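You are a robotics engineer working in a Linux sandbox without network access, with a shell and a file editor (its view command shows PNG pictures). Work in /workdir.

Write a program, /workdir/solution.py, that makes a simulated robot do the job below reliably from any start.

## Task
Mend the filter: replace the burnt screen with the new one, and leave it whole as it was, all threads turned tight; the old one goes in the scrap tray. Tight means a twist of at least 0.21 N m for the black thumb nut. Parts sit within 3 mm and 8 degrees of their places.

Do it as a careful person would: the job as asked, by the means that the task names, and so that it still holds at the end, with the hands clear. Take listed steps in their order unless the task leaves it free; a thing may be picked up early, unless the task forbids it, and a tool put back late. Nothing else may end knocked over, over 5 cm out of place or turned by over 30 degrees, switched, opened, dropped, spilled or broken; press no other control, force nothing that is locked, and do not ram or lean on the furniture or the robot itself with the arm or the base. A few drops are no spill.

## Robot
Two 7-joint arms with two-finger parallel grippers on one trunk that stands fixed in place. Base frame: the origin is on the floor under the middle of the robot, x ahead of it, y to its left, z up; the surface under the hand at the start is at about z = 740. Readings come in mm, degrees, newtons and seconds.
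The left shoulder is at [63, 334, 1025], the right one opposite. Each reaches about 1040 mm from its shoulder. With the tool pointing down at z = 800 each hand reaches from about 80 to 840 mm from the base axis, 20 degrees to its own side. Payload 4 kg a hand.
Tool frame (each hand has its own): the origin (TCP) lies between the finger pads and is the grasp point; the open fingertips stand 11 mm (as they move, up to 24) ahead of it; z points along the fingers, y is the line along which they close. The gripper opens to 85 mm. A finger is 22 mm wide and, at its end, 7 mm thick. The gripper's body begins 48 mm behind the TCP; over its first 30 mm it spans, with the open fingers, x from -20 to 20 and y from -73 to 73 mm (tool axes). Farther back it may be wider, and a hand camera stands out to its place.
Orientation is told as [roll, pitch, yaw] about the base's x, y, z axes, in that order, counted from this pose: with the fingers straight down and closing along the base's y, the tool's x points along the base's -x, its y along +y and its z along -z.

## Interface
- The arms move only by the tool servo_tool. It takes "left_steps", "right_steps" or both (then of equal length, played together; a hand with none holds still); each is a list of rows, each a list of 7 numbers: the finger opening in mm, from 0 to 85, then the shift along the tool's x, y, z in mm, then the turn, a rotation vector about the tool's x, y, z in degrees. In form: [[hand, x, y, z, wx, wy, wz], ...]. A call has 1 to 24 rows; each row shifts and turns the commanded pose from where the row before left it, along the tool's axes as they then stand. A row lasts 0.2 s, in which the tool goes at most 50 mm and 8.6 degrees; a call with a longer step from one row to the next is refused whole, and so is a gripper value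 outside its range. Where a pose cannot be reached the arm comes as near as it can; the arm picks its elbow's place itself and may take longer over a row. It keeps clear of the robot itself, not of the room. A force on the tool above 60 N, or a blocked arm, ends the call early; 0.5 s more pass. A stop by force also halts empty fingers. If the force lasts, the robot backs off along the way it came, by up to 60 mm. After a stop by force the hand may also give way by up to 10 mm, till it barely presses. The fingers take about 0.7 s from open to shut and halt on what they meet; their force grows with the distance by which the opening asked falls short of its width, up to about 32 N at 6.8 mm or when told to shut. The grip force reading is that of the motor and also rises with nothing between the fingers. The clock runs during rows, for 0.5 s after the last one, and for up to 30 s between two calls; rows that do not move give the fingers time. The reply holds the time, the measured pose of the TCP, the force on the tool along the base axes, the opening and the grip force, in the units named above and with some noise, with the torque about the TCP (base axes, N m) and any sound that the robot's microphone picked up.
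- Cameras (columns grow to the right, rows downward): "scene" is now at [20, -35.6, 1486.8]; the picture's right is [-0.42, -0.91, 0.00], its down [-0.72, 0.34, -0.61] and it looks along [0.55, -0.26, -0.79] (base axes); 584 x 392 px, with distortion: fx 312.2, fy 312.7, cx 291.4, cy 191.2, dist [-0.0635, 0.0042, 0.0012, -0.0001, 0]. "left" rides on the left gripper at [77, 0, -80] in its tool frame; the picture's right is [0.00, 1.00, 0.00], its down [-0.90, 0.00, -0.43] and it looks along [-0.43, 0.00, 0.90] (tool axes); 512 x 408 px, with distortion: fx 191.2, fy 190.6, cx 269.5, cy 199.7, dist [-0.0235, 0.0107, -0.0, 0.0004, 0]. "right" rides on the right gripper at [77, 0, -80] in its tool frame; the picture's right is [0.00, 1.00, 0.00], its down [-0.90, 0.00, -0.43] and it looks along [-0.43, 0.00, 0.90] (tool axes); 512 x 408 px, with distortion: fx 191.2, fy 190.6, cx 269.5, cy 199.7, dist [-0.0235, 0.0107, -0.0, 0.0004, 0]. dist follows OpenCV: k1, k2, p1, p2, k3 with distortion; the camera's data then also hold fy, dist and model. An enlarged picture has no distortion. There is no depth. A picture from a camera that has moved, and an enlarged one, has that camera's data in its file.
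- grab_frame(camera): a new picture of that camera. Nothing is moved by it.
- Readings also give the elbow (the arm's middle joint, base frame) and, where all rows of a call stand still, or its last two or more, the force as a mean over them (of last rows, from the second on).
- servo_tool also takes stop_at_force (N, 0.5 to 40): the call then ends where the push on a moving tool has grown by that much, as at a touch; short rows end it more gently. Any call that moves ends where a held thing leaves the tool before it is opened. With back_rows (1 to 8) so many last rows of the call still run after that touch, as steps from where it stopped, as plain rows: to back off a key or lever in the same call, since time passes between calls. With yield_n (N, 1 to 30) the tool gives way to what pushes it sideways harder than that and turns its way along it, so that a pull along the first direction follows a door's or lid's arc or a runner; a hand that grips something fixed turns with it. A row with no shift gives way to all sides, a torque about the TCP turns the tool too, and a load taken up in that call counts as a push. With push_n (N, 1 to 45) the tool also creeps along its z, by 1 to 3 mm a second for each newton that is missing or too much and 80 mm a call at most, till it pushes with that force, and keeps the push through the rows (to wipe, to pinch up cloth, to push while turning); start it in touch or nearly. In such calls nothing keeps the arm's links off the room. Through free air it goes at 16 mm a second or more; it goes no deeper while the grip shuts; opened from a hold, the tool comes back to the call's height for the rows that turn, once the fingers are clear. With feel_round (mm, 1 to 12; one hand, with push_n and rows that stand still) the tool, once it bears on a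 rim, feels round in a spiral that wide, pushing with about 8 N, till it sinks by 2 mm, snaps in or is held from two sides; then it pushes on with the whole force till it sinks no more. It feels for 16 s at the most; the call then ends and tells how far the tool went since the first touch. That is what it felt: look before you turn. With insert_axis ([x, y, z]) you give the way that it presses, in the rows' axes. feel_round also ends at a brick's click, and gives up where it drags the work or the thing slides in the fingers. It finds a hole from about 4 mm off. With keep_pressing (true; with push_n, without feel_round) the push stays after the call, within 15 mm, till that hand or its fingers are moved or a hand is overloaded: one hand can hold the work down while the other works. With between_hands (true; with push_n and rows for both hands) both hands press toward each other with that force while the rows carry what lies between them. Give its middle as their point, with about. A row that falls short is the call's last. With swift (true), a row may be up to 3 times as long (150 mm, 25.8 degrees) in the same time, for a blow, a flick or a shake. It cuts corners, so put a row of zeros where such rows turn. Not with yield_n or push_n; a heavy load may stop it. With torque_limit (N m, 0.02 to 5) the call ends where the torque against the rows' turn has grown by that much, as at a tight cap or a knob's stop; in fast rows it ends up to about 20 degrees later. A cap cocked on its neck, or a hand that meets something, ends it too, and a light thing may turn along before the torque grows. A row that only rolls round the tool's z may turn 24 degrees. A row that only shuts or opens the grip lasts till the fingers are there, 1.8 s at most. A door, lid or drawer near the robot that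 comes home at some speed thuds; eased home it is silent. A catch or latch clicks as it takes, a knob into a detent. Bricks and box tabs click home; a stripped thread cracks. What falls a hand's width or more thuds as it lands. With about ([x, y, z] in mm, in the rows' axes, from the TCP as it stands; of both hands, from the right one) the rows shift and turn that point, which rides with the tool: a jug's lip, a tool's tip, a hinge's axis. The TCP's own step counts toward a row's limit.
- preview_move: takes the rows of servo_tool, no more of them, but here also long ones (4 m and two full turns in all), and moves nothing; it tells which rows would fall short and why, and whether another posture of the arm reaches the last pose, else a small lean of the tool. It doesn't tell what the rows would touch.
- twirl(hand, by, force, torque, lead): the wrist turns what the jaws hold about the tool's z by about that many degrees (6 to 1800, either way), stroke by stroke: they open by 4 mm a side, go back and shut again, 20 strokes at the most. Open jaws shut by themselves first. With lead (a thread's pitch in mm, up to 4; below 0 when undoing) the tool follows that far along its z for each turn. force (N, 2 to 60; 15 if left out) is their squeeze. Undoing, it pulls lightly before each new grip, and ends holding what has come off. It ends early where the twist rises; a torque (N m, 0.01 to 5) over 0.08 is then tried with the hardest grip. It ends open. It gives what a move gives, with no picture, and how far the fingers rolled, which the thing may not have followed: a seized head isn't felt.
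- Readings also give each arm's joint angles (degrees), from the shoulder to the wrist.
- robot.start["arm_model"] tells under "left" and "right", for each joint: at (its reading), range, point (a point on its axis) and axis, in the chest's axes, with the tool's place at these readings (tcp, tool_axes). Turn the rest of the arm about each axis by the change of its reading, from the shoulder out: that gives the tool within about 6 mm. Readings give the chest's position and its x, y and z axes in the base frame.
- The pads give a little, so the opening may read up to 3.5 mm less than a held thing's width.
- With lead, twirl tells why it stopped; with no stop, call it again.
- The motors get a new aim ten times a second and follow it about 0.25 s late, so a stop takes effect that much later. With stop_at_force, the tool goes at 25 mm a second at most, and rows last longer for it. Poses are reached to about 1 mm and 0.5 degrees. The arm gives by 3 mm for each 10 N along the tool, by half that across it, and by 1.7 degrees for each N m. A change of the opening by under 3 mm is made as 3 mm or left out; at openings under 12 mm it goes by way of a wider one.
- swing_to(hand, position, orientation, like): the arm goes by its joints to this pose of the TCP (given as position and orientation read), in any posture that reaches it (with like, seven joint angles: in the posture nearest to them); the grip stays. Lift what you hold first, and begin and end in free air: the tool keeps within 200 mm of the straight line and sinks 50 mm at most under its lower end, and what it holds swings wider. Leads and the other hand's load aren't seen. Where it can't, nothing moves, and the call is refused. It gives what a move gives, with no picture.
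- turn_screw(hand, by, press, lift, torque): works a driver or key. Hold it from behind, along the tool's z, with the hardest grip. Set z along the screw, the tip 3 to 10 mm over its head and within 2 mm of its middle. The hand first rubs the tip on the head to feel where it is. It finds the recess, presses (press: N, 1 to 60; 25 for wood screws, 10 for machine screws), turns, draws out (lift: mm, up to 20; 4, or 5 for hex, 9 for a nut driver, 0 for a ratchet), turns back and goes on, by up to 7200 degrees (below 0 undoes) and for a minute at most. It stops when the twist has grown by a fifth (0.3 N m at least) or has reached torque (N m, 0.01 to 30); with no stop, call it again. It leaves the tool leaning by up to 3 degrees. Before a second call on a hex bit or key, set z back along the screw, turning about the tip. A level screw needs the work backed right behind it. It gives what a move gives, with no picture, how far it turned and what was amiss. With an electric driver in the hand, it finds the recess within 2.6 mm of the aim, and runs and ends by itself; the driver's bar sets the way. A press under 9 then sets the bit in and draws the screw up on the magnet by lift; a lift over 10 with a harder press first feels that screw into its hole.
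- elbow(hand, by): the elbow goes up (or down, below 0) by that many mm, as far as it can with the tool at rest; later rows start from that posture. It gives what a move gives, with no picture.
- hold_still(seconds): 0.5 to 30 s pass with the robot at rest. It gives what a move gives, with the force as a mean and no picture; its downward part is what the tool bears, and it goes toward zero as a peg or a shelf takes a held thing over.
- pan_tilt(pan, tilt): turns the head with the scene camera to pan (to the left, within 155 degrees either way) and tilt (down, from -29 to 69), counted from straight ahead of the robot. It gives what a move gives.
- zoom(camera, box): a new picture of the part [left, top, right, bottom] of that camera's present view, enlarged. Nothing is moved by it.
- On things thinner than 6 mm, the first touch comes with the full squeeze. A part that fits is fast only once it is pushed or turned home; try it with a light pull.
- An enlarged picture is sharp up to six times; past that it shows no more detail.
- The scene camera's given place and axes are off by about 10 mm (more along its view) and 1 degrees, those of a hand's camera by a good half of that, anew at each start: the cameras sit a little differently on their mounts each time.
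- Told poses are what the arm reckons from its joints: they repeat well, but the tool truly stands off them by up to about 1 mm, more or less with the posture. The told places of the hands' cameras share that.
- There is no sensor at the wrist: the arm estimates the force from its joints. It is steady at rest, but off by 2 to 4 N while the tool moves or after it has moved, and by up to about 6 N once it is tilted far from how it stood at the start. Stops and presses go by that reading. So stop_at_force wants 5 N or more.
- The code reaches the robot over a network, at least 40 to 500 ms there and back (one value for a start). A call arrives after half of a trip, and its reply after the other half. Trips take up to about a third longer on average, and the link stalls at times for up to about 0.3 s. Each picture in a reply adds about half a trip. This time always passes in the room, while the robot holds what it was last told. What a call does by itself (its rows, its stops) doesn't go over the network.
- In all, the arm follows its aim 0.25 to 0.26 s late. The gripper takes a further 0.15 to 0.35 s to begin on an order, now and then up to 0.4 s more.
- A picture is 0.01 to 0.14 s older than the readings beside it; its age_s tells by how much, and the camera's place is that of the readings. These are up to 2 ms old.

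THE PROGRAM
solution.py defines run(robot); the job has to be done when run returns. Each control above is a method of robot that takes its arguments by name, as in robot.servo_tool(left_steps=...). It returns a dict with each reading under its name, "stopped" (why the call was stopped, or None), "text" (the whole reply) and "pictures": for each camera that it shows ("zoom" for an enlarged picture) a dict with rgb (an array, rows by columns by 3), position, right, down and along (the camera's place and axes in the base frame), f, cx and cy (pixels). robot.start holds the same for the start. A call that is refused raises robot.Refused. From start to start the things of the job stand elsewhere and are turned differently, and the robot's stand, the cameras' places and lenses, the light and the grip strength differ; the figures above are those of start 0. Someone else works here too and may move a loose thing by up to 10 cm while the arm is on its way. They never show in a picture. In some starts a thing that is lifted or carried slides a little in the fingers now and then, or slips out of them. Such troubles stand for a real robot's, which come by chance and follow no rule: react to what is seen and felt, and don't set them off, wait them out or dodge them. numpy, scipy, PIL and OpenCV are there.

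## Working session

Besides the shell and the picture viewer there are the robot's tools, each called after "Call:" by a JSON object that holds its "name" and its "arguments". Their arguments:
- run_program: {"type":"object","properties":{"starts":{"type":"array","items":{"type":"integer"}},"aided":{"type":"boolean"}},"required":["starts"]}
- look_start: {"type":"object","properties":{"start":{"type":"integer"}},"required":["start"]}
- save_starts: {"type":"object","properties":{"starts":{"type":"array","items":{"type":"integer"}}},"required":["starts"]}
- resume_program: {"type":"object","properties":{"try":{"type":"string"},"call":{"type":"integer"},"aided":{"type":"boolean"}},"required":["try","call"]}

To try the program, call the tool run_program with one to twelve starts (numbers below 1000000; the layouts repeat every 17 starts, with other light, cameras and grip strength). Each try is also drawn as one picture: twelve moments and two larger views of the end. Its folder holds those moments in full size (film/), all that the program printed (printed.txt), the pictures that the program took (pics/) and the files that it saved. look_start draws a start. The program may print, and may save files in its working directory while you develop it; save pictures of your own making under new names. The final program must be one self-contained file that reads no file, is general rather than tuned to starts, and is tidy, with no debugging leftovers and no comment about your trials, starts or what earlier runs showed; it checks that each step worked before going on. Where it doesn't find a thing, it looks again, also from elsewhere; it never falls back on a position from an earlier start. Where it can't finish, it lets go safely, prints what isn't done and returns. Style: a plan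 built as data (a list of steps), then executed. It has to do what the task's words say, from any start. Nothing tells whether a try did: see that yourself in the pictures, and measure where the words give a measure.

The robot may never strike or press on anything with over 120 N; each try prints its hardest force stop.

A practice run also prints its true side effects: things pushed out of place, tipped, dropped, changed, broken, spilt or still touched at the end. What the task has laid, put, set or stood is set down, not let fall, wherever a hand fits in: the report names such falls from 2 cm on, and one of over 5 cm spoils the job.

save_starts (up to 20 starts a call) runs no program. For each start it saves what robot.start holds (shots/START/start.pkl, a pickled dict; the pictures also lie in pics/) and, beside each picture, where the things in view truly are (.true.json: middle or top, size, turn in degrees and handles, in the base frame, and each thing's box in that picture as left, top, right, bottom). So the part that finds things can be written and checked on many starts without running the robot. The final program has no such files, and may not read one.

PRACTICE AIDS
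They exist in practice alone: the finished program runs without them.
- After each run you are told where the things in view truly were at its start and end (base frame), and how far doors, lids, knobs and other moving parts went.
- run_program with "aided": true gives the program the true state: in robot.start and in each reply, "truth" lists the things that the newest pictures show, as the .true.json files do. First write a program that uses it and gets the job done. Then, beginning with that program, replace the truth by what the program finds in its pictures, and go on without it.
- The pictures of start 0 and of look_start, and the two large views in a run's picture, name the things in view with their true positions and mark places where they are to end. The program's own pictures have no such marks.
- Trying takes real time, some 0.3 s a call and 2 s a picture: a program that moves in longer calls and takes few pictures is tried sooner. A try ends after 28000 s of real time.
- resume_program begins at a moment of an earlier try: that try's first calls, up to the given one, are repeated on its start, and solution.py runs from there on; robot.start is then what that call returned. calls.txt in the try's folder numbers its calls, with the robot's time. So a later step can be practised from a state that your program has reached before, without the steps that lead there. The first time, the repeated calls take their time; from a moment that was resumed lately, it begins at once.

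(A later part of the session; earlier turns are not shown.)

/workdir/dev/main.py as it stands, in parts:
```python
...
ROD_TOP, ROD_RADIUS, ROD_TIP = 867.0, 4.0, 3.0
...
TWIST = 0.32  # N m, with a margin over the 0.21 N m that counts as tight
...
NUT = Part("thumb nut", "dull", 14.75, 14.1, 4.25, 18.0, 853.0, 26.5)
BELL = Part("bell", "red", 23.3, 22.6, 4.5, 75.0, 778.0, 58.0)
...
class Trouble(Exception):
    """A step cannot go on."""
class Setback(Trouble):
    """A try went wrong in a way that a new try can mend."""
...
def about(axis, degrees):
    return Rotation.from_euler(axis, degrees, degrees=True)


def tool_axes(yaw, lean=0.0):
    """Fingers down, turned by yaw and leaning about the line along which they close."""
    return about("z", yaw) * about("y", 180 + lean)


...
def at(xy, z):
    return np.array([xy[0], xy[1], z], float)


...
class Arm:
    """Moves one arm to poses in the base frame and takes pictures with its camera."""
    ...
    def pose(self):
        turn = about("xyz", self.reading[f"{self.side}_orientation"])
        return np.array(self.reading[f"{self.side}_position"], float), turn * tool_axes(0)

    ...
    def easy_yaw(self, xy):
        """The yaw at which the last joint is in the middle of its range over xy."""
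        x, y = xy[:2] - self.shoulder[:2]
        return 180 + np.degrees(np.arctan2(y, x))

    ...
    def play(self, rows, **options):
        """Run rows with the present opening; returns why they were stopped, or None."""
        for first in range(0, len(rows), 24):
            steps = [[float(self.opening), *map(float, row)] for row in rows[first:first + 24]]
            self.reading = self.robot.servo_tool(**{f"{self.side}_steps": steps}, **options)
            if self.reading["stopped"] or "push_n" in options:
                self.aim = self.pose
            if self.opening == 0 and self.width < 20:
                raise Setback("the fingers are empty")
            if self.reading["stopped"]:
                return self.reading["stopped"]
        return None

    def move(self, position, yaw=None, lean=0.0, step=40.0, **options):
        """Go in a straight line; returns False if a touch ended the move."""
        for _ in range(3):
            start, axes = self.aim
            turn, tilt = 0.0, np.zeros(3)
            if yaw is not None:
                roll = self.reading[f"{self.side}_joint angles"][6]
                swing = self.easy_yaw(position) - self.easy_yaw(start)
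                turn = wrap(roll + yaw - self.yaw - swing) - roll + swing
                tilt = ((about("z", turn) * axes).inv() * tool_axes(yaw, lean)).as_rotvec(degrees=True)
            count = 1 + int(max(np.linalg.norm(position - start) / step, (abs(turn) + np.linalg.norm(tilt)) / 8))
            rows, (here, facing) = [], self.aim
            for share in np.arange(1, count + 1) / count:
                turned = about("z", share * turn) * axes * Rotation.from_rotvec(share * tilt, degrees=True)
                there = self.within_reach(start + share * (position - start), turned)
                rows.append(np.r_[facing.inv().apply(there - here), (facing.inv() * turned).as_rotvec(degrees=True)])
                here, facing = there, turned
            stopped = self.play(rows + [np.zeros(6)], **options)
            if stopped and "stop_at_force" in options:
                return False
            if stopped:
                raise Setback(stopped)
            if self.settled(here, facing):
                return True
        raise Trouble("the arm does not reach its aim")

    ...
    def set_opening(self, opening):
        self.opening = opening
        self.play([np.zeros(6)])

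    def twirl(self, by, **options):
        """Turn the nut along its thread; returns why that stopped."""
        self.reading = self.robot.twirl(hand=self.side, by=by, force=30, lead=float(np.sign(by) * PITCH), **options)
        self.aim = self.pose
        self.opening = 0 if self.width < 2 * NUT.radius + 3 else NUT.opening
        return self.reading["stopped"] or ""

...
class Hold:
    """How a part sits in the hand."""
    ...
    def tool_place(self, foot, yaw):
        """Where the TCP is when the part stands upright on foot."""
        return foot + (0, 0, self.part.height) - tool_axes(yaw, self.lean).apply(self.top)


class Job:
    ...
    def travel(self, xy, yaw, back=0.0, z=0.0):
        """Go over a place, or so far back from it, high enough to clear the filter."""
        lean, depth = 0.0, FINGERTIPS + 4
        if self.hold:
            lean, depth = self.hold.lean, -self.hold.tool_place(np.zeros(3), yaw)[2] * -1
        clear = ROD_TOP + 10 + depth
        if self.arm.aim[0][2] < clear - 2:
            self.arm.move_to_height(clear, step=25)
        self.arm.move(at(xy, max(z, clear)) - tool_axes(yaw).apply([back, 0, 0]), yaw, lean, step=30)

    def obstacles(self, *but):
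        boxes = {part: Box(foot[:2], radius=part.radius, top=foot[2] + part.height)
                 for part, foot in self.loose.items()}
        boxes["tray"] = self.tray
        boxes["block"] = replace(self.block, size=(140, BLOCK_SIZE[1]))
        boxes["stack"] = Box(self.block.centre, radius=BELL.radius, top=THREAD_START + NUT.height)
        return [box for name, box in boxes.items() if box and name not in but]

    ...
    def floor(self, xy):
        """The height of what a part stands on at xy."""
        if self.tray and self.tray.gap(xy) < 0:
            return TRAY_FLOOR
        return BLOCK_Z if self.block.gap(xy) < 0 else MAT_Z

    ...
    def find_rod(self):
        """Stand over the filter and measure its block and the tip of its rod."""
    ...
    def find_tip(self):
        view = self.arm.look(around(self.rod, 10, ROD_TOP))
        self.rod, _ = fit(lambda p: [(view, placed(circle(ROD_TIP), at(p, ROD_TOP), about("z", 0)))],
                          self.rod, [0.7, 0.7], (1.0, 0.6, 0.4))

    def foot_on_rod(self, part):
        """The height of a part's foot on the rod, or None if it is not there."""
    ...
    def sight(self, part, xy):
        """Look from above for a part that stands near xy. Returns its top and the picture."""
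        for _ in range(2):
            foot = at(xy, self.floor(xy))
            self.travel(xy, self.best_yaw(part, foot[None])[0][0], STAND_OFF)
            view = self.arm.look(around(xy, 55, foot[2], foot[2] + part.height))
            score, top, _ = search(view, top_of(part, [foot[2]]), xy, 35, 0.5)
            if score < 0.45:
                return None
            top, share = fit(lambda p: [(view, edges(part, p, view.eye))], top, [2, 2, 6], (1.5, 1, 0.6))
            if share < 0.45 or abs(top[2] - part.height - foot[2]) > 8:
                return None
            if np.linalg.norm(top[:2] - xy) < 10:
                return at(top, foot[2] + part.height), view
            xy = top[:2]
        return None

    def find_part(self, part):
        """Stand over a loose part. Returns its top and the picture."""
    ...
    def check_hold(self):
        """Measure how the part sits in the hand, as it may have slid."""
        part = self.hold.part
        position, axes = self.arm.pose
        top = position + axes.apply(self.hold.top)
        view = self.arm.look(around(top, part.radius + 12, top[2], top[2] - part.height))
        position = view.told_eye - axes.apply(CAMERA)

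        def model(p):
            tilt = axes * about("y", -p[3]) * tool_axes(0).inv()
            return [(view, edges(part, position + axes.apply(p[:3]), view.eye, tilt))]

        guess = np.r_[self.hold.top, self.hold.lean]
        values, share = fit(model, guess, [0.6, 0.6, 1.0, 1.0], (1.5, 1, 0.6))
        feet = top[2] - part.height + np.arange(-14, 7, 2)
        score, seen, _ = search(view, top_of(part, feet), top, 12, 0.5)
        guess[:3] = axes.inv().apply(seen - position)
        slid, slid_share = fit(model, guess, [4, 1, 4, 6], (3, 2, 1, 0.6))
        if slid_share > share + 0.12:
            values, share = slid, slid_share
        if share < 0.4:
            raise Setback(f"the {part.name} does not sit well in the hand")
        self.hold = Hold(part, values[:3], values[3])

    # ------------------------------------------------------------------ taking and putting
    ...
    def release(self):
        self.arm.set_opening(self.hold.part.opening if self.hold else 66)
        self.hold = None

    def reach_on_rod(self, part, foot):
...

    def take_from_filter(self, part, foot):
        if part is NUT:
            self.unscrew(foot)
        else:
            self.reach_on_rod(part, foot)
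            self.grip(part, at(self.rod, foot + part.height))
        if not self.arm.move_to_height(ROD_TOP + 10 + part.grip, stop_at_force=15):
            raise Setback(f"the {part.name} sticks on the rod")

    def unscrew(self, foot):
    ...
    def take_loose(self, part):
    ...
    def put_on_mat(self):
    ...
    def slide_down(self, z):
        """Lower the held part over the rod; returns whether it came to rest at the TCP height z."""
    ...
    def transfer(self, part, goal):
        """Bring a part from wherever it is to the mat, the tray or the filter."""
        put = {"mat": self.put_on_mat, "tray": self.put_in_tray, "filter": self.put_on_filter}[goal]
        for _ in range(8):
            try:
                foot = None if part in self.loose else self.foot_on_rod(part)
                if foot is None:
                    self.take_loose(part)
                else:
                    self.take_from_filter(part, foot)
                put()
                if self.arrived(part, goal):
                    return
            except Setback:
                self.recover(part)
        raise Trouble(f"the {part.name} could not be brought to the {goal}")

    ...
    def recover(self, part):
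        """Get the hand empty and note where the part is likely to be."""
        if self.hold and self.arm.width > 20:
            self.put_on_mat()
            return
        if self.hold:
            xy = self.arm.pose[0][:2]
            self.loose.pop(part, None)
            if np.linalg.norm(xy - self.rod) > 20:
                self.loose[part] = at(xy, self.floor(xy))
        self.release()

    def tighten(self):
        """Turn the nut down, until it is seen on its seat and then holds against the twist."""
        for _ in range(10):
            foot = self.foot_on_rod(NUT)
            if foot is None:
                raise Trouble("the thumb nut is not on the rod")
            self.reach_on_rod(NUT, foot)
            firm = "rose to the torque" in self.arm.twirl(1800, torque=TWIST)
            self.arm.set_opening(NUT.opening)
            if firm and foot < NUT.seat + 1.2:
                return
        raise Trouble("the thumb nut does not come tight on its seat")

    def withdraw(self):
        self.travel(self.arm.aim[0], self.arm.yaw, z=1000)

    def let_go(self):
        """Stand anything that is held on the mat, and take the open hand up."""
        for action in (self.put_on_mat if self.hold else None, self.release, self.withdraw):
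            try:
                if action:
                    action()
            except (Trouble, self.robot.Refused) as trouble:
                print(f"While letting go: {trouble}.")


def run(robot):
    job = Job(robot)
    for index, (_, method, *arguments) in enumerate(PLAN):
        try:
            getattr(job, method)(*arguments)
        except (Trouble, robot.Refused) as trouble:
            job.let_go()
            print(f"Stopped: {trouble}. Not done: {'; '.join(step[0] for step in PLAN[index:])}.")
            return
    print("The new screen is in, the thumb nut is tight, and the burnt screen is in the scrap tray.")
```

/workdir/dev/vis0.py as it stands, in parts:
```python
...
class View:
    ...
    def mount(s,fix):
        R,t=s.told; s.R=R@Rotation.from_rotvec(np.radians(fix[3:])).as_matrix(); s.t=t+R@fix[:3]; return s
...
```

```bash
cd /workdir; ls runs/006_start3/pics | head -8; cat runs/006_start3/pics/$(ls runs/006_start3/pics | grep zoom.json | tail -1); df -h . | tail -1
python - <<'E'
import re
s=open('dev/main.py').read()
def rep(a,b):
    global s
    assert s.count(a)==1,(s.count(a),a)
    s=s.replace(a,b)
rep("""-self.hold.tool_place(np.zeros(3), yaw)[2] * -1""","""self.hold.tool_place(np.zeros(3), yaw)[2]""")
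rep("""            if self.reading["stopped"] or "push_n" in options:
                self.aim = self.pose
            if self.opening == 0 and self.width < 20:
                raise Setback("the fingers are empty")
            if self.reading["stopped"]:
                return self.reading["stopped"]
""","""            stopped = self.reading["stopped"] or ""
            if stopped or "push_n" in options:
                self.aim = self.pose
            if "left the tool" in stopped or (self.opening == 0 and self.width < 20):
                raise Setback("the fingers are empty")
            if stopped:
                return stopped
""")
rep("""    def twirl(self, by""","""    def grips_something(self):
        self.reading = self.robot.hold_still(seconds=1.0)
        return self.opening == 0 and self.width > 20

    def twirl(self, by""")
rep('''        """Measure how the part sits in the hand, as it may have slid."""''','''        """Measure how the part sits in the hand, as it may have slid; returns whether that worked."""''')
rep("[0.6, 0.6, 1.0, 1.0]","[0.3, 0.5, 2, 1]")
rep("""        if share < 0.4:
            raise Setback(f"the {part.name} does not sit well in the hand")
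        self.hold = Hold(part, values[:3], values[3])
""","""        if share > 0.45:
            self.hold = Hold(part, values[:3], values[3])
        return share > 0.45
""")
rep("""        self.arm.set_opening(self.hold.part.opening if self.hold else 66)
        self.hold = None
""","""        self.arm.set_opening(self.hold.part.opening)
        self.hold = None
""")
rep("""stop_at_force=15):
            raise""","""stop_at_force=15):
            self.release()
            raise""")
rep("""        for _ in range(3):
            self.find_rod()
            self.find_tip()
            self.check_hold()
            yaw = self.arm.easy_yaw(self.rod)
            self.arm.move(self.hold.tool_place(at(self.rod, ROD_TOP + 9), yaw), yaw, self.hold.lean)
            self.arm.move(self.hold.tool_place(at(self.rod, ROD_TOP + 3), yaw), yaw, self.hold.lean)
            if self.slide_down(self.hold.tool_place(at(self.rod, rest), yaw)[2]):
                break
        else:
            raise Trouble(f"the {part.name} does not go onto the rod")
        self.loose.pop(part, None)
        if part is NUT:
            self.arm.twirl(1800, torque=TWIST)
        self.release()
""","""        for _ in range(2):
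            self.find_rod()
            self.find_tip()
            if not self.check_hold():
                break
            yaw = self.arm.easy_yaw(self.rod)
            for foot in (ROD_TOP + 9, ROD_TOP + 4):
                self.arm.move(self.hold.tool_place(at(self.rod, foot), yaw), yaw, self.hold.lean)
            if self.slide_down(self.hold.tool_place(at(self.rod, rest), yaw)[2]):
                self.loose.pop(part, None)
                if part is NUT:
                    self.arm.twirl(1800, torque=TWIST)
                return self.release()
        self.put_on_mat()
        raise Setback(f"the {part.name} needs a new grip")
""")
rep("""                foot = None if part in self.loose else self.foot_on_rod(part)
                if foot is None:
                    self.take_loose(part)
                else:
                    self.take_from_filter(part, foot)
                put()
""","""                if not self.hold:
                    self.take(part)
                put()
""")
rep("""    def take_from_filter(self""","""    def take(self, part):
        foot = None if part in self.loose else self.foot_on_rod(part)
        if foot is None:
            self.take_loose(part)
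        else:
            self.take_from_filter(part, foot)

    def take_from_filter(self""")
rep(s[s.index('        """Get the hand empty and note'):s.index('    def tighten')],'''        """Unless the part is still held, open the hand and note where the part is likely to be."""
        if self.hold:
            if self.arm.grips_something():
                return
            xy = self.arm.pose[0][:2]
            self.loose.pop(part, None)
            if np.linalg.norm(xy - self.rod) > 20:
                self.loose[part] = at(xy, self.floor(xy))
        self.hold = None
        self.arm.set_opening(part.opening)

''')
rep(s[s.index('        for action in (self.put_on_mat'):s.index('def run(robot)')],'''        try:
            if self.hold:
                self.put_on_mat()
        except (Trouble, self.robot.Refused) as trouble:
            print(f"The {self.hold.part.name} could not be stood on the mat: {trouble}.")
        try:
            self.arm.set_opening(BELL.opening)
            self.hold = None
            self.withdraw()
        except (Trouble, self.robot.Refused) as trouble:
            print(f"The hand could not be taken clear: {trouble}.")


''')
open('dev/main.py','w').write(s)
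E
cat > dev/harness.py <<'E'


# ======================================================================= development harness
import functools, time as _time, traceback, pickle
np.set_printoptions(precision=2, suppress=True, linewidth=250)
_LOG = []; _D = [0]; _S = {'t': 0, 'n': 0, 'truth': {}, 'last': None, 'pics': []}
_NAMES = {'black thumb nut': 'nut', 'filter bell': 'bell', 'screen retainer': 'ring', 'burnt screen': 'old', 'new screen': 'new', 'glue filter base': 'base', 'scrap tray': 'tray'}
def _log(*a):
    with open('log.txt', 'a') as f: f.write(f"{_S['t']:6.1f} #{_S['n']:<3d} " + ' ' * _D[0] + ' '.join(str(x) for x in a) + '\n')
def _fmt(x):
    if isinstance(x, Part): return x.name
    if isinstance(x, View): return 'view'
    if isinstance(x, Shape): return 'shape:' + x.colour
    if isinstance(x, Box): return f'Box{x.centre}/{x.turn:.0f}'
    if isinstance(x, (float, np.floating)): return f'{x:.2f}'
    if isinstance(x, (tuple, list)): return '(' + ', '.join(_fmt(k) for k in x) + ')'
    if callable(x): return 'fn'
    return str(x)
def _trace(fn, name, enter=True):
    @functools.wraps(fn)
    def w(*a, **k):
        args = ', '.join(_fmt(x) for x in a if not isinstance(x, (Job, Arm)))[:110]
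        if enter: _log('>', name, args)
        _D[0] += 1
        try: r = fn(*a, **k)
        except Exception as e:
            _D[0] -= 1; _log('!', name, type(e).__name__, e); raise
        _D[0] -= 1
        if name == 'check_hold': _log('< hold', r, a[0].hold.top, round(a[0].hold.lean, 2))
        elif name == 'grip': _log('< hold', a[0].hold.top)
        elif name == 'find_tip': _log('< tip', a[0].rod, 'vs block', a[0].rod - a[0].block.centre)
        elif not enter or (r is not None and not isinstance(r, View)): _log('<', name, '' if enter else args, '->', _fmt(r))
        return r
    return w
for _n, _f in list(vars(Job).items()):
    if callable(_f) and _n not in ('__init__', 'travel', 'obstacles', 'best_yaw', 'floor', 'overviews', 'scan', 'descend', 'find_box', 'take'):
        setattr(Job, _n, _trace(_f, _n))
search = _trace(search, 'search', False); fit = _trace(fit, 'fit', False)
_look = Arm.look
def _look2(self, pts):
    v = _look(self, pts); _S['pics'].append((_S['n'], self.mount.copy(), np.median(self.shifts, axis=0))); pickle.dump(_S['pics'], open('looks.pkl', 'wb')); return v
Arm.look = _look2
class _Proxy:
    def __init__(s, r): s._r = r; _S['last'] = r.start
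    def __getattr__(s, n):
        f = getattr(s._r, n)
        if n in ('start', 'Refused'): return f
        def call(**k):
            _S['n'] += 1
            r = f(**k); _S['t'] = r.get('time', _S['t'])
            if 'right_position' in r:
                _S['last'] = r
                o = {a: b for a, b in k.items() if 'steps' not in a and a != 'hand'}
                if o or r['stopped'] or r.get('heard') or n != 'servo_tool' or VERBOSE:
                    _log('.', n, o, r['right_position'], r['right_orientation'], 'F', r['right_force'], 'w', r['right_width'], 'j7', r['right_joint angles'][6], (r['stopped'] or '')[-110:] if n != 'servo_tool' or 'as was asked' not in (r['stopped'] or '') else 'TOUCH', r.get('heard') or '', r['text'].split('head pan')[1].split('\n')[1:] if n == 'twirl' or 'feel_round' in k else '')
            elif r.get('truth'):
                l = _S['last']; ax = about('xyz', l['right_orientation']) * tool_axes(0); out = []
                for t in r['truth']:
                    if t['name'] in _NAMES and 'centre' in t:
                        rel = ax.inv().apply(np.array(t['centre']) - l['right_position']); old = _S['truth'].get(t['name'])
                        held = l['right_width'] < 47 and l['right_grasp_force'] > 10 and np.linalg.norm(rel) < 40
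                        if held or old is None or np.linalg.norm(np.array(old['centre']) - t['centre']) > 1.8 or abs(old['tilt'] - t['tilt']) > 2:
                            out.append(f"{_NAMES[t['name']]} {t['centre']} yaw {t['yaw']} tilt {t['tilt']} foot {t['foot_top_z'][0]}" + (f' HELD {rel}' if held else '')); _S['truth'][t['name']] = t
                if out: _log('T', ' | '.join(out))
            return r
        return call
VERBOSE = False
_run = run
def run(robot):
    t0 = _time.time()
    try: _run(_Proxy(robot))
    except Exception:
        _log(traceback.format_exc()); print(traceback.format_exc()[-700:])
    _log('real', _time.time() - t0)
E
cat dev/main.py dev/harness.py > solution.py; python -c "import solution"
```

```text
000_left.json
000_left.png
000_right.json
000_right.png
000_scene.json
000_scene.png
002_scene.json
002_scene.png
{"position": [628.1, -142.9, 993.2], "right": [-0.3298, -0.9441, 0.0046], "down": [-0.8539, 0.3005, 0.4249], "along": [-0.4025, 0.1362, -0.9053], "f": 655.4, "cx": 258.5, "cy": 177.0, "age_s": 0.052}/dev/vda        252G  1.9G   80G   3% /
```

Call:
{"name": "run_program", "arguments": {"starts": [0,9,12,5], "aided": true}}

```text
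start 0: the program ran to its end; ended at 743 s after 227 calls; force stops 0; side effects: none; picture: runs/009_start0/film.png
truly, at the start (base frame, mm): glue filter base middle [613.0, -213.0, 804.0], turned -125.0 degrees; new screen middle [501.0, -55.0, 766.0], turned -99.0 degrees; filter bell middle [613.0, -213.0, 815.0], turned -125.0 degrees; black thumb nut middle [613.0, -213.0, 862.0], turned -125.0 degrees; scrap tray top [479.0, -197.0, 745.0], turned -90.0 degrees; yellow port cap middle [440.0, -430.0, 749.0], turned -90.0 degrees; yellow port cap middle [385.0, -430.0, 749.0], turned -90.0 degrees; yellow port cap middle [440.0, -375.0, 749.0], turned -90.0 degrees; yellow port cap middle [385.0, -375.0, 749.0], turned -90.0 degrees; glue manifold middle [565.0, -405.0, 763.0], turned 180.0 degrees; tub middle [440.0, 170.0, 765.0], turned -90.0 degrees; scrap tray middle [479.0, -197.0, 756.0], turned -90.0 degrees; towel middle [656.0, 153.0, 758.0], its own corners [[639.0, 156.0, 741.0], [630.0, 84.0, 743.0], [608.0, 94.0, 749.0], [676.0, 267.0, 741.0]], 24% lying open; test record slip middle [375.0, 440.0, 881.0], its own corners [[325.0, 474.0, 880.0], [325.0, 406.0, 881.0], [425.0, 406.0, 880.0], [425.0, 474.0, 880.0]], 100% lying open
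truly, at the end (base frame, mm): glue filter base middle [613.0, -213.0, 804.0], turned -125.0 degrees; new screen middle [613.0, -212.0, 809.0], turned -119.0 degrees; filter bell middle [613.0, -212.0, 815.0], turned -127.0 degrees; black thumb nut middle [613.0, -213.0, 862.0], turned 40.0 degrees; burnt screen middle [480.0, -196.0, 770.0], turned -104.0 degrees; scrap tray top [479.0, -197.0, 745.0], turned -90.0 degrees; rubber stamp middle [490.0, 455.0, 918.0], turned -90.0 degrees; test record slip middle [375.0, 440.0, 881.0], its own corners [[325.0, 474.0, 880.0], [325.0, 406.0, 881.0], [425.0, 406.0, 880.0], [425.0, 474.0, 880.0]], 100% lying open; scrap tray middle [479.0, -197.0, 756.0], turned -90.0 degrees; glue manifold middle [565.0, -405.0, 763.0], turned 180.0 degrees; yellow port cap middle [440.0, -375.0, 749.0], turned -90.0 degrees; stem guide block middle [590.0, 535.0, 895.0], turned -96.0 degrees; yellow port cap middle [440.0, -430.0, 749.0], turned -90.0 degrees; yellow port cap middle [385.0, -375.0, 749.0], turned -90.0 degrees; yellow port cap middle [385.0, -430.0, 749.0], turned -90.0 degrees; leaflet middle [959.0, -69.0, 873.0], turned -99.0 degrees
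The new screen is in, the thumb nut is tight, and the burnt screen is in the scrap tray.

start 9: the program ran to its end; ended at 749 s after 229 calls; force stops 0; side effects: none; picture: runs/009_start9/film.png
truly, at the start (base frame, mm): glue filter base middle [671.0, -53.0, 804.0], turned -121.0 degrees; new screen middle [545.0, 31.0, 766.0], turned -71.0 degrees; filter bell middle [671.0, -53.0, 815.0], turned -121.0 degrees; black thumb nut middle [671.0, -53.0, 862.0], turned -121.0 degrees; scrap tray top [521.0, -160.0, 745.0], turned -111.0 degrees; yellow port cap middle [490.0, -325.0, 749.0], turned -90.0 degrees; scrap tray middle [521.0, -160.0, 756.0], turned -111.0 degrees; yellow port cap middle [435.0, -325.0, 749.0], turned -90.0 degrees; yellow port cap middle [490.0, -380.0, 749.0], turned -90.0 degrees; yellow port cap middle [435.0, -380.0, 749.0], turned -90.0 degrees; glue manifold middle [615.0, -355.0, 763.0], turned 180.0 degrees; tub middle [490.0, 220.0, 765.0], turned -90.0 degrees; test record slip middle [425.0, 490.0, 881.0], its own corners [[375.0, 524.0, 880.0], [375.0, 456.0, 881.0], [475.0, 456.0, 880.0], [475.0, 524.0, 880.0]], 100% lying open; towel middle [706.0, 203.0, 758.0], its own corners [[689.0, 206.0, 741.0], [680.0, 134.0, 743.0], [658.0, 144.0, 749.0], [726.0, 317.0, 741.0]], 24% lying open; rubber stamp middle [540.0, 505.0, 918.0], turned -90.0 degrees
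truly, at the end (base frame, mm): glue filter base middle [671.0, -53.0, 804.0], turned -121.0 degrees; new screen middle [671.0, -53.0, 809.0], turned -113.0 degrees; filter bell middle [671.0, -53.0, 815.0], turned -119.0 degrees; black thumb nut middle [671.0, -53.0, 862.0], turned -156.0 degrees; burnt screen middle [521.0, -161.0, 770.0], turned -122.0 degrees; scrap tray top [521.0, -160.0, 745.0], turned -111.0 degrees; leaflet middle [889.0, -64.0, 873.0], turned -89.0 degrees; test record slip middle [425.0, 490.0, 881.0], its own corners [[375.0, 524.0, 880.0], [375.0, 456.0, 881.0], [475.0, 456.0, 880.0], [475.0, 524.0, 880.0]], 100% lying open; scrap tray middle [521.0, -160.0, 756.0], turned -111.0 degrees; rubber stamp middle [540.0, 505.0, 918.0], turned -90.0 degrees; test record slip middle [429.0, 562.0, 881.0], its own corners [[379.0, 596.0, 880.0], [379.0, 528.0, 880.0], [479.0, 528.0, 880.0], [479.0, 596.0, 880.0]], 100% lying open; towel middle [706.0, 203.0, 758.0], its own corners [[689.0, 206.0, 741.0], [680.0, 134.0, 743.0], [658.0, 144.0, 749.0], [726.0, 317.0, 741.0]], 24% lying open; glue manifold middle [615.0, -355.0, 763.0], turned 180.0 degrees; ink pad middle [535.0, 605.0, 886.0], turned -88.0 degrees; test record slip middle [425.0, 634.0, 881.0], its own corners [[375.0, 668.0, 880.0], [375.0, 600.0, 880.0], [475.0, 600.0, 880.0], [475.0, 668.0, 880.0]], 100% lying open; tub middle [490.0, 220.0, 765.0], turned -90.0 degrees
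The new screen is in, the thumb nut is tight, and the burnt screen is in the scrap tray.

start 12: the program ran to its end; ended at 786 s after 219 calls; force stops 0; side effects: none; picture: runs/009_start12/film.png
truly, at the start (base frame, mm): glue filter base middle [729.0, -156.0, 804.0], turned -77.0 degrees; new screen middle [707.0, -37.0, 766.0], turned -106.0 degrees; filter bell middle [729.0, -156.0, 815.0], turned -77.0 degrees; black thumb nut middle [729.0, -156.0, 862.0], turned -77.0 degrees; scrap tray top [578.0, -223.0, 745.0], turned -84.0 degrees; tub middle [590.0, 170.0, 765.0], turned -90.0 degrees; yellow port cap middle [535.0, -375.0, 749.0], turned -90.0 degrees; test record slip middle [525.0, 440.0, 881.0], its own corners [[475.0, 474.0, 880.0], [475.0, 406.0, 881.0], [575.0, 406.0, 880.0], [575.0, 474.0, 880.0]], 100% lying open; yellow port cap middle [535.0, -430.0, 749.0], turned -90.0 degrees; yellow port cap middle [590.0, -375.0, 749.0], turned -90.0 degrees; yellow port cap middle [590.0, -430.0, 749.0], turned -90.0 degrees; scrap tray middle [578.0, -223.0, 756.0], turned -84.0 degrees; rubber stamp middle [640.0, 455.0, 918.0], turned -90.0 degrees
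truly, at the end (base frame, mm): glue filter base middle [729.0, -156.0, 804.0], turned -77.0 degrees; new screen middle [729.0, -156.0, 809.0], turned -176.0 degrees; filter bell middle [729.0, -156.0, 815.0], turned -94.0 degrees; black thumb nut middle [729.0, -156.0, 862.0], turned -155.0 degrees; burnt screen middle [580.0, -224.0, 770.0], turned -80.0 degrees; scrap tray top [578.0, -223.0, 745.0], turned -84.0 degrees; scrap tray middle [578.0, -223.0, 756.0], turned -84.0 degrees; test record slip middle [525.0, 440.0, 881.0], its own corners [[475.0, 474.0, 880.0], [475.0, 406.0, 881.0], [575.0, 406.0, 880.0], [575.0, 474.0, 880.0]], 100% lying open; test record slip middle [529.0, 512.0, 881.0], its own corners [[479.0, 546.0, 880.0], [479.0, 478.0, 880.0], [579.0, 478.0, 880.0], [579.0, 546.0, 880.0]], 100% lying open; glue manifold middle [715.0, -405.0, 763.0], turned 180.0 degrees; yellow port cap middle [590.0, -375.0, 749.0], turned -90.0 degrees; rubber stamp middle [640.0, 455.0, 918.0], turned -90.0 degrees; yellow port cap middle [535.0, -375.0, 749.0], turned -90.0 degrees; test record slip middle [525.0, 584.0, 881.0], its own corners [[475.0, 618.0, 880.0], [475.0, 550.0, 880.0], [575.0, 550.0, 880.0], [575.0, 618.0, 880.0]], 100% lying open; yellow port cap middle [590.0, -430.0, 749.0], turned -90.0 degrees; yellow port cap middle [535.0, -430.0, 749.0], turned -90.0 degrees
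The new screen is in, the thumb nut is tight, and the burnt screen is in the scrap tray.

start 5: the program ran to its end; ended at 708 s after 227 calls; force stops 0; side effects: none; picture: runs/009_start5/film.png
truly, at the start (base frame, mm): glue filter base middle [667.0, -161.0, 804.0], turned -73.0 degrees; new screen middle [578.0, 23.0, 766.0], turned -74.0 degrees; filter bell middle [667.0, -161.0, 815.0], turned -73.0 degrees; black thumb nut middle [667.0, -161.0, 862.0], turned -73.0 degrees; scrap tray top [521.0, -185.0, 745.0], turned -100.0 degrees; yellow port cap middle [490.0, -380.0, 749.0], turned -90.0 degrees; yellow port cap middle [490.0, -325.0, 749.0], turned -90.0 degrees; yellow port cap middle [435.0, -380.0, 749.0], turned -90.0 degrees; glue manifold middle [615.0, -355.0, 763.0], turned 180.0 degrees; yellow port cap middle [435.0, -325.0, 749.0], turned -90.0 degrees; scrap tray middle [521.0, -185.0, 756.0], turned -100.0 degrees; tub middle [490.0, 220.0, 765.0], turned -90.0 degrees
truly, at the end (base frame, mm): glue filter base middle [667.0, -161.0, 804.0], turned -73.0 degrees; new screen middle [667.0, -160.0, 809.0], turned -107.0 degrees; filter bell middle [667.0, -160.0, 815.0], turned -75.0 degrees; black thumb nut middle [667.0, -161.0, 862.0], turned -115.0 degrees; burnt screen middle [522.0, -181.0, 770.0], turned -55.0 degrees; scrap tray top [521.0, -185.0, 745.0], turned -100.0 degrees; scrap tray middle [521.0, -185.0, 756.0], turned -100.0 degrees; test record slip middle [425.0, 490.0, 881.0], its own corners [[375.0, 524.0, 880.0], [375.0, 456.0, 881.0], [475.0, 456.0, 880.0], [475.0, 524.0, 880.0]], 100% lying open; rubber stamp middle [540.0, 505.0, 918.0], turned -90.0 degrees; glue manifold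 middle [615.0, -355.0, 763.0], turned 180.0 degrees; test record slip middle [429.0, 562.0, 881.0], its own corners [[379.0, 596.0, 880.0], [379.0, 528.0, 880.0], [479.0, 528.0, 880.0], [479.0, 596.0, 880.0]], 100% lying open; yellow port cap middle [490.0, -325.0, 749.0], turned -90.0 degrees; yellow port cap middle [490.0, -380.0, 749.0], turned -90.0 degrees; yellow port cap middle [435.0, -325.0, 749.0], turned -90.0 degrees; ink pad middle [535.0, 605.0, 886.0], turned -88.0 degrees; test record slip middle [425.0, 634.0, 881.0], its own corners [[375.0, 668.0, 880.0], [375.0, 600.0, 880.0], [475.0, 600.0, 880.0], [475.0, 668.0, 880.0]], 100% lying open
truly, parts that move: bronze bush slides from 0 (shut) to 10 (open) mm: 0 at the start, 0 to 0 on the way, 0 at the end
The new screen is in, the thumb nut is tight, and the burnt screen is in the scrap tray.
```

```bash
cd /workdir; cut -c1-230 runs/009_start9/log.txt | grep -v "> find_rod\|> release\|> reach_on\|> find_tip\|> check_hold\|> sight\|> grip" | head -150
```

```text
   0.0 #0   > rest_left_arm 
   2.6 #1   > find_mat 
   2.6 #2    T base [671.0, -53.0, 804.0] yaw -121.0 tilt 0 foot 741.0 | new [545.0, 31.0, 766.0] yaw -71.0 tilt 0 foot 741.0 | bell [671.0, -53.0, 815.0] yaw -121.0 tilt 0 foot 778.0 | nut [671.0, -53.0, 862.0] yaw -121.0 tilt 0 
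   2.6 #2   > calibrate 
   8.2 #4    < search view, shape:filter, [579. -82.], 220.00, 2.00, fn -> (0.95, [665. -60. 778.], 60)
   8.2 #4    > calibrate_at Box[665. -60.]/60
  11.1 #6     < search view, shape:dull, [665. -60.], 35, 0.60 -> (0.83, [663.2 -54.6 875. ], 0.00)
  12.6 #8     < search view, shape:dull, [665. -60.], 35, 0.60 -> (0.79, [663.2 -54.6 871. ], 0.00)
  16.0 #10    < search view, shape:dull, [665. -60.], 35, 0.60 -> (0.81, [671.  -61.8 867. ], 0.00)
  17.7 #12    < search view, shape:dull, [665. -60.], 35, 0.60 -> (0.80, [669.8 -61.8 867. ], 0.00)
  21.1 #14    < search view, shape:dull, [665. -60.], 35, 0.60 -> (0.78, [678.2 -51.  871. ], 0.00)
  22.8 #16    < search view, shape:dull, [665. -60.], 35, 0.60 -> (0.88, [677.  -52.2 875. ], 0.00)
  22.8 #16    < search view, shape:filter, [670.88 -52.8 ], 6, 1.20 -> (0.79, [669.68 -51.6  778.  ], 60)
  22.8 #16    < fit fn, [ -7.48  -1.27  -3.47   0.31  -0.09   0.07 670.88 -52.8   60.  ], [4.  4.  8.  0.5 0.5 0.5 3.  3.  3. ], ( -> ([ -8.01  -0.58  -3.74   0.69   0.05   0.1  670.81 -52.74  58.51], 0.82)
  22.8 #16   < calibrate_at  -> True
  22.8 #16  > take_stock 
  27.2 #18   > find_tray 
  28.4 #20    < search view, shape:orange, [ 589.5 -106. ], 220.00, 2.00, fn -> (0.90, [ 521.5 -160.   768. ], 68)
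  30.7 #22    < search view, shape:orange, [ 521.5 -160. ], 30, 1.20 -> (0.93, [ 520.3 -161.2  768. ], 68)
  30.7 #22   > find_part new screen
  33.0 #24    < search view, shape:dull, [ 589.5 -106. ], 220.00, 1.00, fn -> (0.98, [545.5  30.  791. ], 0.00)
  35.9 #26     < search view, shape:dull, [545.5  30. ], 35, 0.50 -> (0.99, [545.5  31.  791. ], 0.00)
  35.9 #26     < fit fn, [545.5  31.  791. ], (2, 2, 6), (1.50, 1, 0.60) -> ([545.4   30.72 790.28], 1.00)
  35.9 #26    < sight  -> ([545.4   30.72 791.  ], view)
  35.9 #26   < find_part  -> ([545.4   30.72 791.  ], view)
  35.9 #26  > transfer thumb nut, mat
  35.9 #26   > foot_on_rod thumb nut
  38.1 #28     < search view, shape:filter, [670.81 -52.74], 30, 1.20 -> (0.59, [672.01 -52.74 778.  ], 60)
  38.1 #28     < fit fn, (672.01, -52.74, 60), (3, 3, 3), (3, 1.50, 0.80) -> ([671.13 -52.92  59.05], 0.57)
  38.1 #28    < search view, shape:dull, [671.13 -52.92], 1.50, 0.50 -> (0.68, [671.13 -52.42 871.  ], 0.00)
  38.1 #28    < fit fn, [671.13 -52.92 871.  ], (0.40, 0.40, 3), (2, 1, 0.60) -> ([670.96 -52.67 871.79], 0.71)
  38.1 #28   < foot_on_rod  -> 853.79
  38.1 #28   > take_from_filter thumb nut, 853.79
  38.1 #28    > unscrew 853.79
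  41.1 #30      . servo_tool {'stop_at_force': 9} [671.2, -52.9, 880.1] [-0.1, -0.1, -155.2] F [0.0, 0.7, -0.9] w 46.2 j7 -4.2   
 118.7 #31     . twirl {'by': -1800, 'force': 30, 'lead': -1.25} [670.7, -52.6, 884.3] [0.3, 0.6, 14.4] F [0.8, 0.1, -0.3] w 44.5 j7 159.8   ['fingers rolled: -890.0', 'strokes: 6']
 120.0 #32     > foot_on_rod thumb nut
 126.2 #35       T nut [671.0, -53.0, 865.0] yaw 48.0 tilt 0 foot 856.0
 126.2 #35       < search view, shape:filter, [671.13 -52.92], 30, 1.20 -> (0.60, [671.13 -52.92 778.  ], 60)
 126.2 #35       < fit fn, (671.13, -52.92, 60), (3, 3, 3), (3, 1.50, 0.80) -> ([671.12 -52.84  59.14], 0.58)
 126.2 #35      < search view, shape:dull, [671.12 -52.84], 1.50, 0.50 -> (0.68, [671.12 -52.34 875.  ], 0.00)
 126.2 #35      < fit fn, [671.12 -52.84 875.  ], (0.40, 0.40, 3), (2, 1, 0.60) -> ([671.   -52.61 874.84], 0.69)
 126.2 #35     < foot_on_rod  -> 856.84
 129.2 #37      . servo_tool {'stop_at_force': 9} [670.8, -52.9, 882.5] [-0.1, 0.1, -155.0] F [0.6, 0.1, -0.3] w 47.6 j7 -0.7   
 191.7 #38     . twirl {'by': -1800, 'force': 30, 'lead': -1.25} [670.4, -52.8, 885.3] [0.3, -0.5, 14.7] F [0.7, -0.5, -1.5] w 44.5 j7 159.8   ['fingers rolled: -710.0', 'strokes: 5']
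 192.9 #39     > foot_on_rod thumb nut
 199.2 #42       T nut [671.0, -53.0, 868.0] yaw 39.0 tilt 0 foot 859.0
 199.2 #42       < search view, shape:filter, [671.12 -52.84], 30, 1.20 -> (0.58, [671.12 -51.64 778.  ], 56)
 199.2 #42       < fit fn, (671.12, -51.64, 56), (3, 3, 3), (3, 1.50, 0.80) -> ([671.14 -52.65  58.82], 0.57)
 199.2 #42      < search view, shape:dull, [671.14 -52.65], 1.50, 0.50 -> (0.64, [671.14 -52.15 877.  ], 0.00)
 199.2 #42      < fit fn, [671.14 -52.65 877.  ], (0.40, 0.40, 3), (2, 1, 0.60) -> ([671.   -52.41 877.11], 0.66)
 199.2 #42     < foot_on_rod  -> 859.11
 202.0 #44      . servo_tool {'stop_at_force': 9} [670.3, -52.1, 885.3] [-0.1, 0.0, -155.2] F [0.8, -1.0, -0.9] w 47.6 j7 -0.4   
 261.2 #45     . twirl {'by': -1800, 'force': 30, 'lead': -1.25} [670.5, -53.1, 893.2] [-0.3, -0.4, 14.7] F [1.7, 0.9, -0.2] w 29.6 j7 160.3 it has come off its thread and is still held  ['fingers rolled: -710.0', 'strokes: 5', 's
 262.5 #46    . servo_tool {'stop_at_force': 15} [670.8, -53.4, 904.0] [-0.3, -0.4, 14.8] F [0.7, 0.1, -0.2] w 29.6 j7 160.6   
 262.5 #46   > put_on_mat 
 267.7 #48    T nut [599.0, -214.0, 888.0] yaw -145.0 tilt 0 foot 879.0 HELD [-0.22  0.3  15.9 ]
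 267.7 #49     T nut [599.0, -214.0, 888.0] yaw -145.0 tilt 0 foot 879.0 HELD [-0.22  0.3  15.9 ]
 267.7 #49     < fit fn, [0.  0.  8.5 0. ], (0.30, 0.50, 2, 1), (1.50, 1, 0.60) -> ([ 0.01 -0.01  6.4   0.31], 0.97)
 267.7 #49     < search view, shape:dull, [ 599.09 -213.62  895.4 ], 12, 0.50 -> (0.79, [ 597.09 -214.12  895.4 ], 0.00)
 267.7 #49     < fit fn, [-1.9  -0.01  8.3   0.  ], (4, 1, 4, 6), (3, 2, 1, 0.60) -> ([ 0.21 -0.03  6.16  0.29], 0.97)
 267.7 #49    < hold True [ 0.01 -0.01  6.4 ] 0.31
 267.7 #49    > set_down [ 639.5 -196.   741. ], 203.33
 275.4 #51     . servo_tool {'stop_at_force': 9} [639.2, -195.8, 773.6] [-0.2, 0.5, -156.4] F [0.4, 0.8, -0.3] w 29.2 j7 13.7   
 277.8 #52     . servo_tool {'stop_at_force': 6} [640.2, -195.8, 766.1] [-0.1, 0.5, -156.4] F [0.8, 0.2, 0.1] w 29.2 j7 13.7 TOUCH  
 280.2 #54   > arrived thumb nut, mat
 280.2 #54    > find_part thumb nut
 283.3 #57      T nut [640.0, -196.0, 750.0] yaw -145.0 tilt 0 foot 741.0
 283.3 #57      < search view, shape:dull, [ 639.5 -196. ], 35, 0.50 -> (0.96, [ 640.5 -196.   759. ], 0.00)
 283.3 #57      < fit fn, [ 640.5 -196.   759. ], (2, 2, 6), (1.50, 1, 0.60) -> ([ 640.51 -196.12  759.02], 1.00)
 283.3 #57     < sight  -> ([ 640.51 -196.12  759.  ], view)
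 283.3 #57    < find_part  -> ([ 640.51 -196.12  759.  ], view)
 283.3 #57   < arrived  -> True
 283.3 #57  > transfer bell, mat
 283.3 #57   > foot_on_rod bell
 285.5 #59     < search view, shape:filter, [671.14 -52.65], 30, 1.20 -> (0.65, [671.14 -52.65 778.  ], 60)
 285.5 #59     < fit fn, (671.14, -52.65, 60), (3, 3, 3), (3, 1.50, 0.80) -> ([671.21 -52.74  59.06], 0.61)
 285.5 #59    < search view, shape:red, [671.21 -52.74], 1.50, 0.50 -> (0.75, [671.71 -51.74 855.  ], 0.00)
 285.5 #59    < fit fn, [671.21 -52.74 855.  ], (0.40, 0.40, 3), (2, 1, 0.60) -> ([671.16 -52.68 853.63], 0.78)
 285.5 #60     T ring [671.0, -53.0, 840.0] yaw -121.0 tilt 0 foot 834.0
 285.5 #60     < fit fn, [671.21 -52.74], (0.70, 0.70), (1.00, 0.60, 0.40) -> ([670.68 -52.73], 0.97)
 285.5 #60    < tip [670.68 -52.73] vs block [-0.53  0.01]
 285.5 #60   < foot_on_rod  -> 778.63
 285.5 #60   > take_from_filter bell, 778.63
 291.1 #62     . servo_tool {'stop_at_force': 9} [670.5, -52.4, 836.7] [0.2, -0.1, -155.2] F [1.0, 0.8, -1.0] w 63.9 j7 1.8   
 293.1 #63    < hold [  0.45  -0.   -16.63]
 297.8 #64    . servo_tool {'stop_at_force': 15} [670.3, -52.7, 934.3] [-0.1, 0.1, -155.2] F [1.3, -0.5, -2.5] w 45.9 j7 1.5   
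 297.8 #64   > put_on_mat 
 300.5 #66    T bell [419.0, -33.0, 915.0] yaw -123.0 tilt 0 foot 877.0 HELD [ 0.44  0.19 21.3 ]
 300.5 #67     T bell [419.0, -33.0, 915.0] yaw -123.0 tilt 0 foot 877.0 HELD [ 0.44  0.19 21.3 ]
 300.5 #67     < fit fn, [  0.45  -0.   -16.63   0.  ], (0.30, 0.50, 2, 1), (1.50, 1, 0.60) -> ([  0.55  -0.2  -16.17   0.22], 0.99)
 300.5 #67     < search view, shape:red, [419.08 -32.83 952.92], 12, 0.50 -> (0.89, [417.58 -33.83 950.92], 0.00)
 300.5 #67     < fit fn, [ -1.32  -0.04 -14.42   0.  ], (4, 1, 4, 6), (3, 2, 1, 0.60) -> ([  0.7   -0.22 -16.3    0.27], 0.99)
 300.5 #67    < hold True [  0.55  -0.2  -16.17] 0.22
 300.5 #67    > set_down [459.5 -16.  741. ], 203.21
 308.1 #69     . servo_tool {'stop_at_force': 9} [458.8, -16.0, 808.2] [-0.1, 0.2, -156.8] F [1.1, -0.1, -1.8] w 45.9 j7 -12.8   
 310.6 #70     . servo_tool {'stop_at_force': 6} [459.1, -15.7, 800.2] [-0.2, 0.2, -156.8] F [0.9, -0.2, -0.6] w 45.9 j7 -12.7 TOUCH  
 313.2 #72   > arrived bell, mat
 313.2 #72    > find_part bell
 315.8 #75      T bell [460.0, -16.0, 778.0] yaw -123.0 tilt 0 foot 741.0
 315.8 #75      < search view, shape:red, [459.5 -16. ], 35, 0.50 -> (0.99, [460. -16. 816.], 0.00)
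 315.8 #75      < fit fn, [460. -16. 816.], (2, 2, 6), (1.50, 1, 0.60) -> ([460.04 -15.83 816.94], 1.00)
 315.8 #75     < sight  -> ([460.04 -15.83 816.  ], view)
 315.8 #75    < find_part  -> ([460.04 -15.83 816.  ], view)
 315.8 #75   < arrived  -> True
 315.8 #75  > transfer screen retainer, mat
 315.8 #75   > foot_on_rod screen retainer
 318.6 #77     T old [671.0, -53.0, 809.0] yaw -121.0 tilt 0 foot 784.0
 318.6 #77     < search view, shape:filter, [671.21 -52.74], 30, 1.20 -> (0.68, [671.21 -52.74 778.  ], 60)
 318.6 #77     < fit fn, (671.21, -52.74, 60), (3, 3, 3), (3, 1.50, 0.80) -> ([671.34 -52.78  58.94], 0.72)
 318.6 #77    < search view, shape:brass, [671.34 -52.78], 1.50, 0.50 -> (0.70, [672.34 -52.28 847.  ], 0.00)
 318.6 #77    < fit fn, [671.34 -52.78 847.  ], (0.40, 0.40, 3), (2, 1, 0.60) -> ([671.2  -52.63 845.63], 0.86)
 318.6 #78     < fit fn, [671.34 -52.78], (0.70, 0.70), (1.00, 0.60, 0.40) -> ([670.96 -52.67], 0.94)
 318.6 #78    < tip [670.96 -52.67] vs block [-0.38  0.11]
 318.6 #78   < foot_on_rod  -> 834.63
 318.6 #78   > take_from_filter screen retainer, 834.63
 323.1 #80     . servo_tool {'stop_at_force': 9} [671.0, -53.0, 860.8] [0.1, -0.1, -155.4] F [2.0, -0.9, -0.1] w 49.6 j7 1.2   
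 324.9 #81    < hold [-0.05 -0.   15.47]
 327.4 #82    . servo_tool {'stop_at_force': 15} [671.0, -52.5, 902.8] [0.1, 0.0, -155.4] F [1.1, -1.4, -1.6] w 32.3 j7 1.1   
 327.4 #82   > put_on_mat 
 330.7 #85     T ring [542.0, -4.0, 883.0] yaw 147.0 tilt 0 foot 877.0 HELD [-0.29  0.29 21.4 ]
 330.7 #85     < fit fn, [-0.05 -0.   15.47  0.  ], (0.30, 0.50, 2, 1), (1.50, 1, 0.60) -> ([-0.04  0.09 15.95 -0.4 ], 0.98)
 330.7 #85     < search view, shape:brass, [542.37  -4.09 888.93], 12, 0.50 -> (0.84, [540.87  -1.59 884.93], 0.00)
 330.7 #85     < fit fn, [-2.94  0.53 19.57  0.  ], (4, 1, 4, 6), (3, 2, 1, 0.60) -> ([-0.28  0.13 16.26 -0.39], 1.00)
 330.7 #85    < hold True [-0.04  0.09 15.95] -0.4
 330.7 #85    > set_down [559.5 -46.  741. ], 113.33
 338.2 #87     . servo_tool {'stop_at_force': 9} [559.4, -46.0, 775.5] [-0.1, -0.3, 113.1] F [0.3, -0.4, 0.2] w 32.3 j7 -81.6   
 340.8 #88     . servo_tool {'stop_at_force': 6} [560.4, -45.6, 767.8] [-0.1, -0.3, 113.1] F [0.4, 0.1, -0.4] w 32.3 j7 -81.5 TOUCH  
 343.5 #90   > arrived screen retainer, mat
 343.5 #90    > find_part screen retainer
 346.5 #93      T ring [560.0, -45.0, 746.0] yaw 147.0 tilt 0 foot 741.0
 346.5 #93      < search view, shape:brass, [559.5 -46. ], 35, 0.50 -> (0.99, [560. -46. 752.], 0.00)
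 346.5 #93      < fit fn, [560. -46. 752.], (2, 2, 6), (1.50, 1, 0.60) -> ([560.14 -45.8  751.71], 0.78)
 346.5 #93     < sight  -> ([560.14 -45.8  752.  ], view)
 346.5 #93    < find_part  -> ([560.14 -45.8  752.  ], view)
 346.5 #93   < arrived  -> True
 346.5 #93  > transfer burnt screen, tray
 346.5 #93   > foot_on_rod burnt screen
 349.7 #95     < search view, shape:filter, [671.34 -52.78], 30, 1.20 -> (0.89, [671.34 -51.58 778.  ], 60)
 349.7 #95     < fit fn, (671.34, -51.58, 60), (3, 3, 3), (3, 1.50, 0.80) -> ([671.09 -52.97  58.89], 0.84)
 349.7 #95    < search view, shape:dull, [671.09 -52.97], 1.50, 0.50 -> (0.57, [671.09 -52.97 834.  ], 0.00)
 349.7 #95    < fit fn, [671.09 -52.97 834.  ], (0.40, 0.40, 3), (2, 1, 0.60) -> ([671.06 -52.96 834.44], 0.85)
 349.7 #96     < fit fn, [671.09 -52.97], (0.70, 0.70), (1.00, 0.60, 0.40) -> ([670.82 -52.98], 0.94)
 349.7 #96    < tip [670.82 -52.98] vs block [-0.27 -0.01]
 349.7 #96   < foot_on_rod  -> 784.44
 349.7 #96   > take_from_filter burnt screen, 784.44
 355.6 #98     . servo_tool {'stop_at_force': 9} [670.8, -52.5, 829.9] [0.1, 0.2, -155.2] F [1.6, 0.1, 0.0] w 46.9 j7 1.3   
 357.5 #99    < hold [-0.17  0.   -4.14]
 362.0 #100   . servo_tool {'stop_at_force': 15} [671.3, -52.9, 923.1] [0.1, 0.2, -155.2] F [0.4, 0.4, -1.8] w 29.9 j7 1.1   
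 362.0 #100  > put_in_tray 
```

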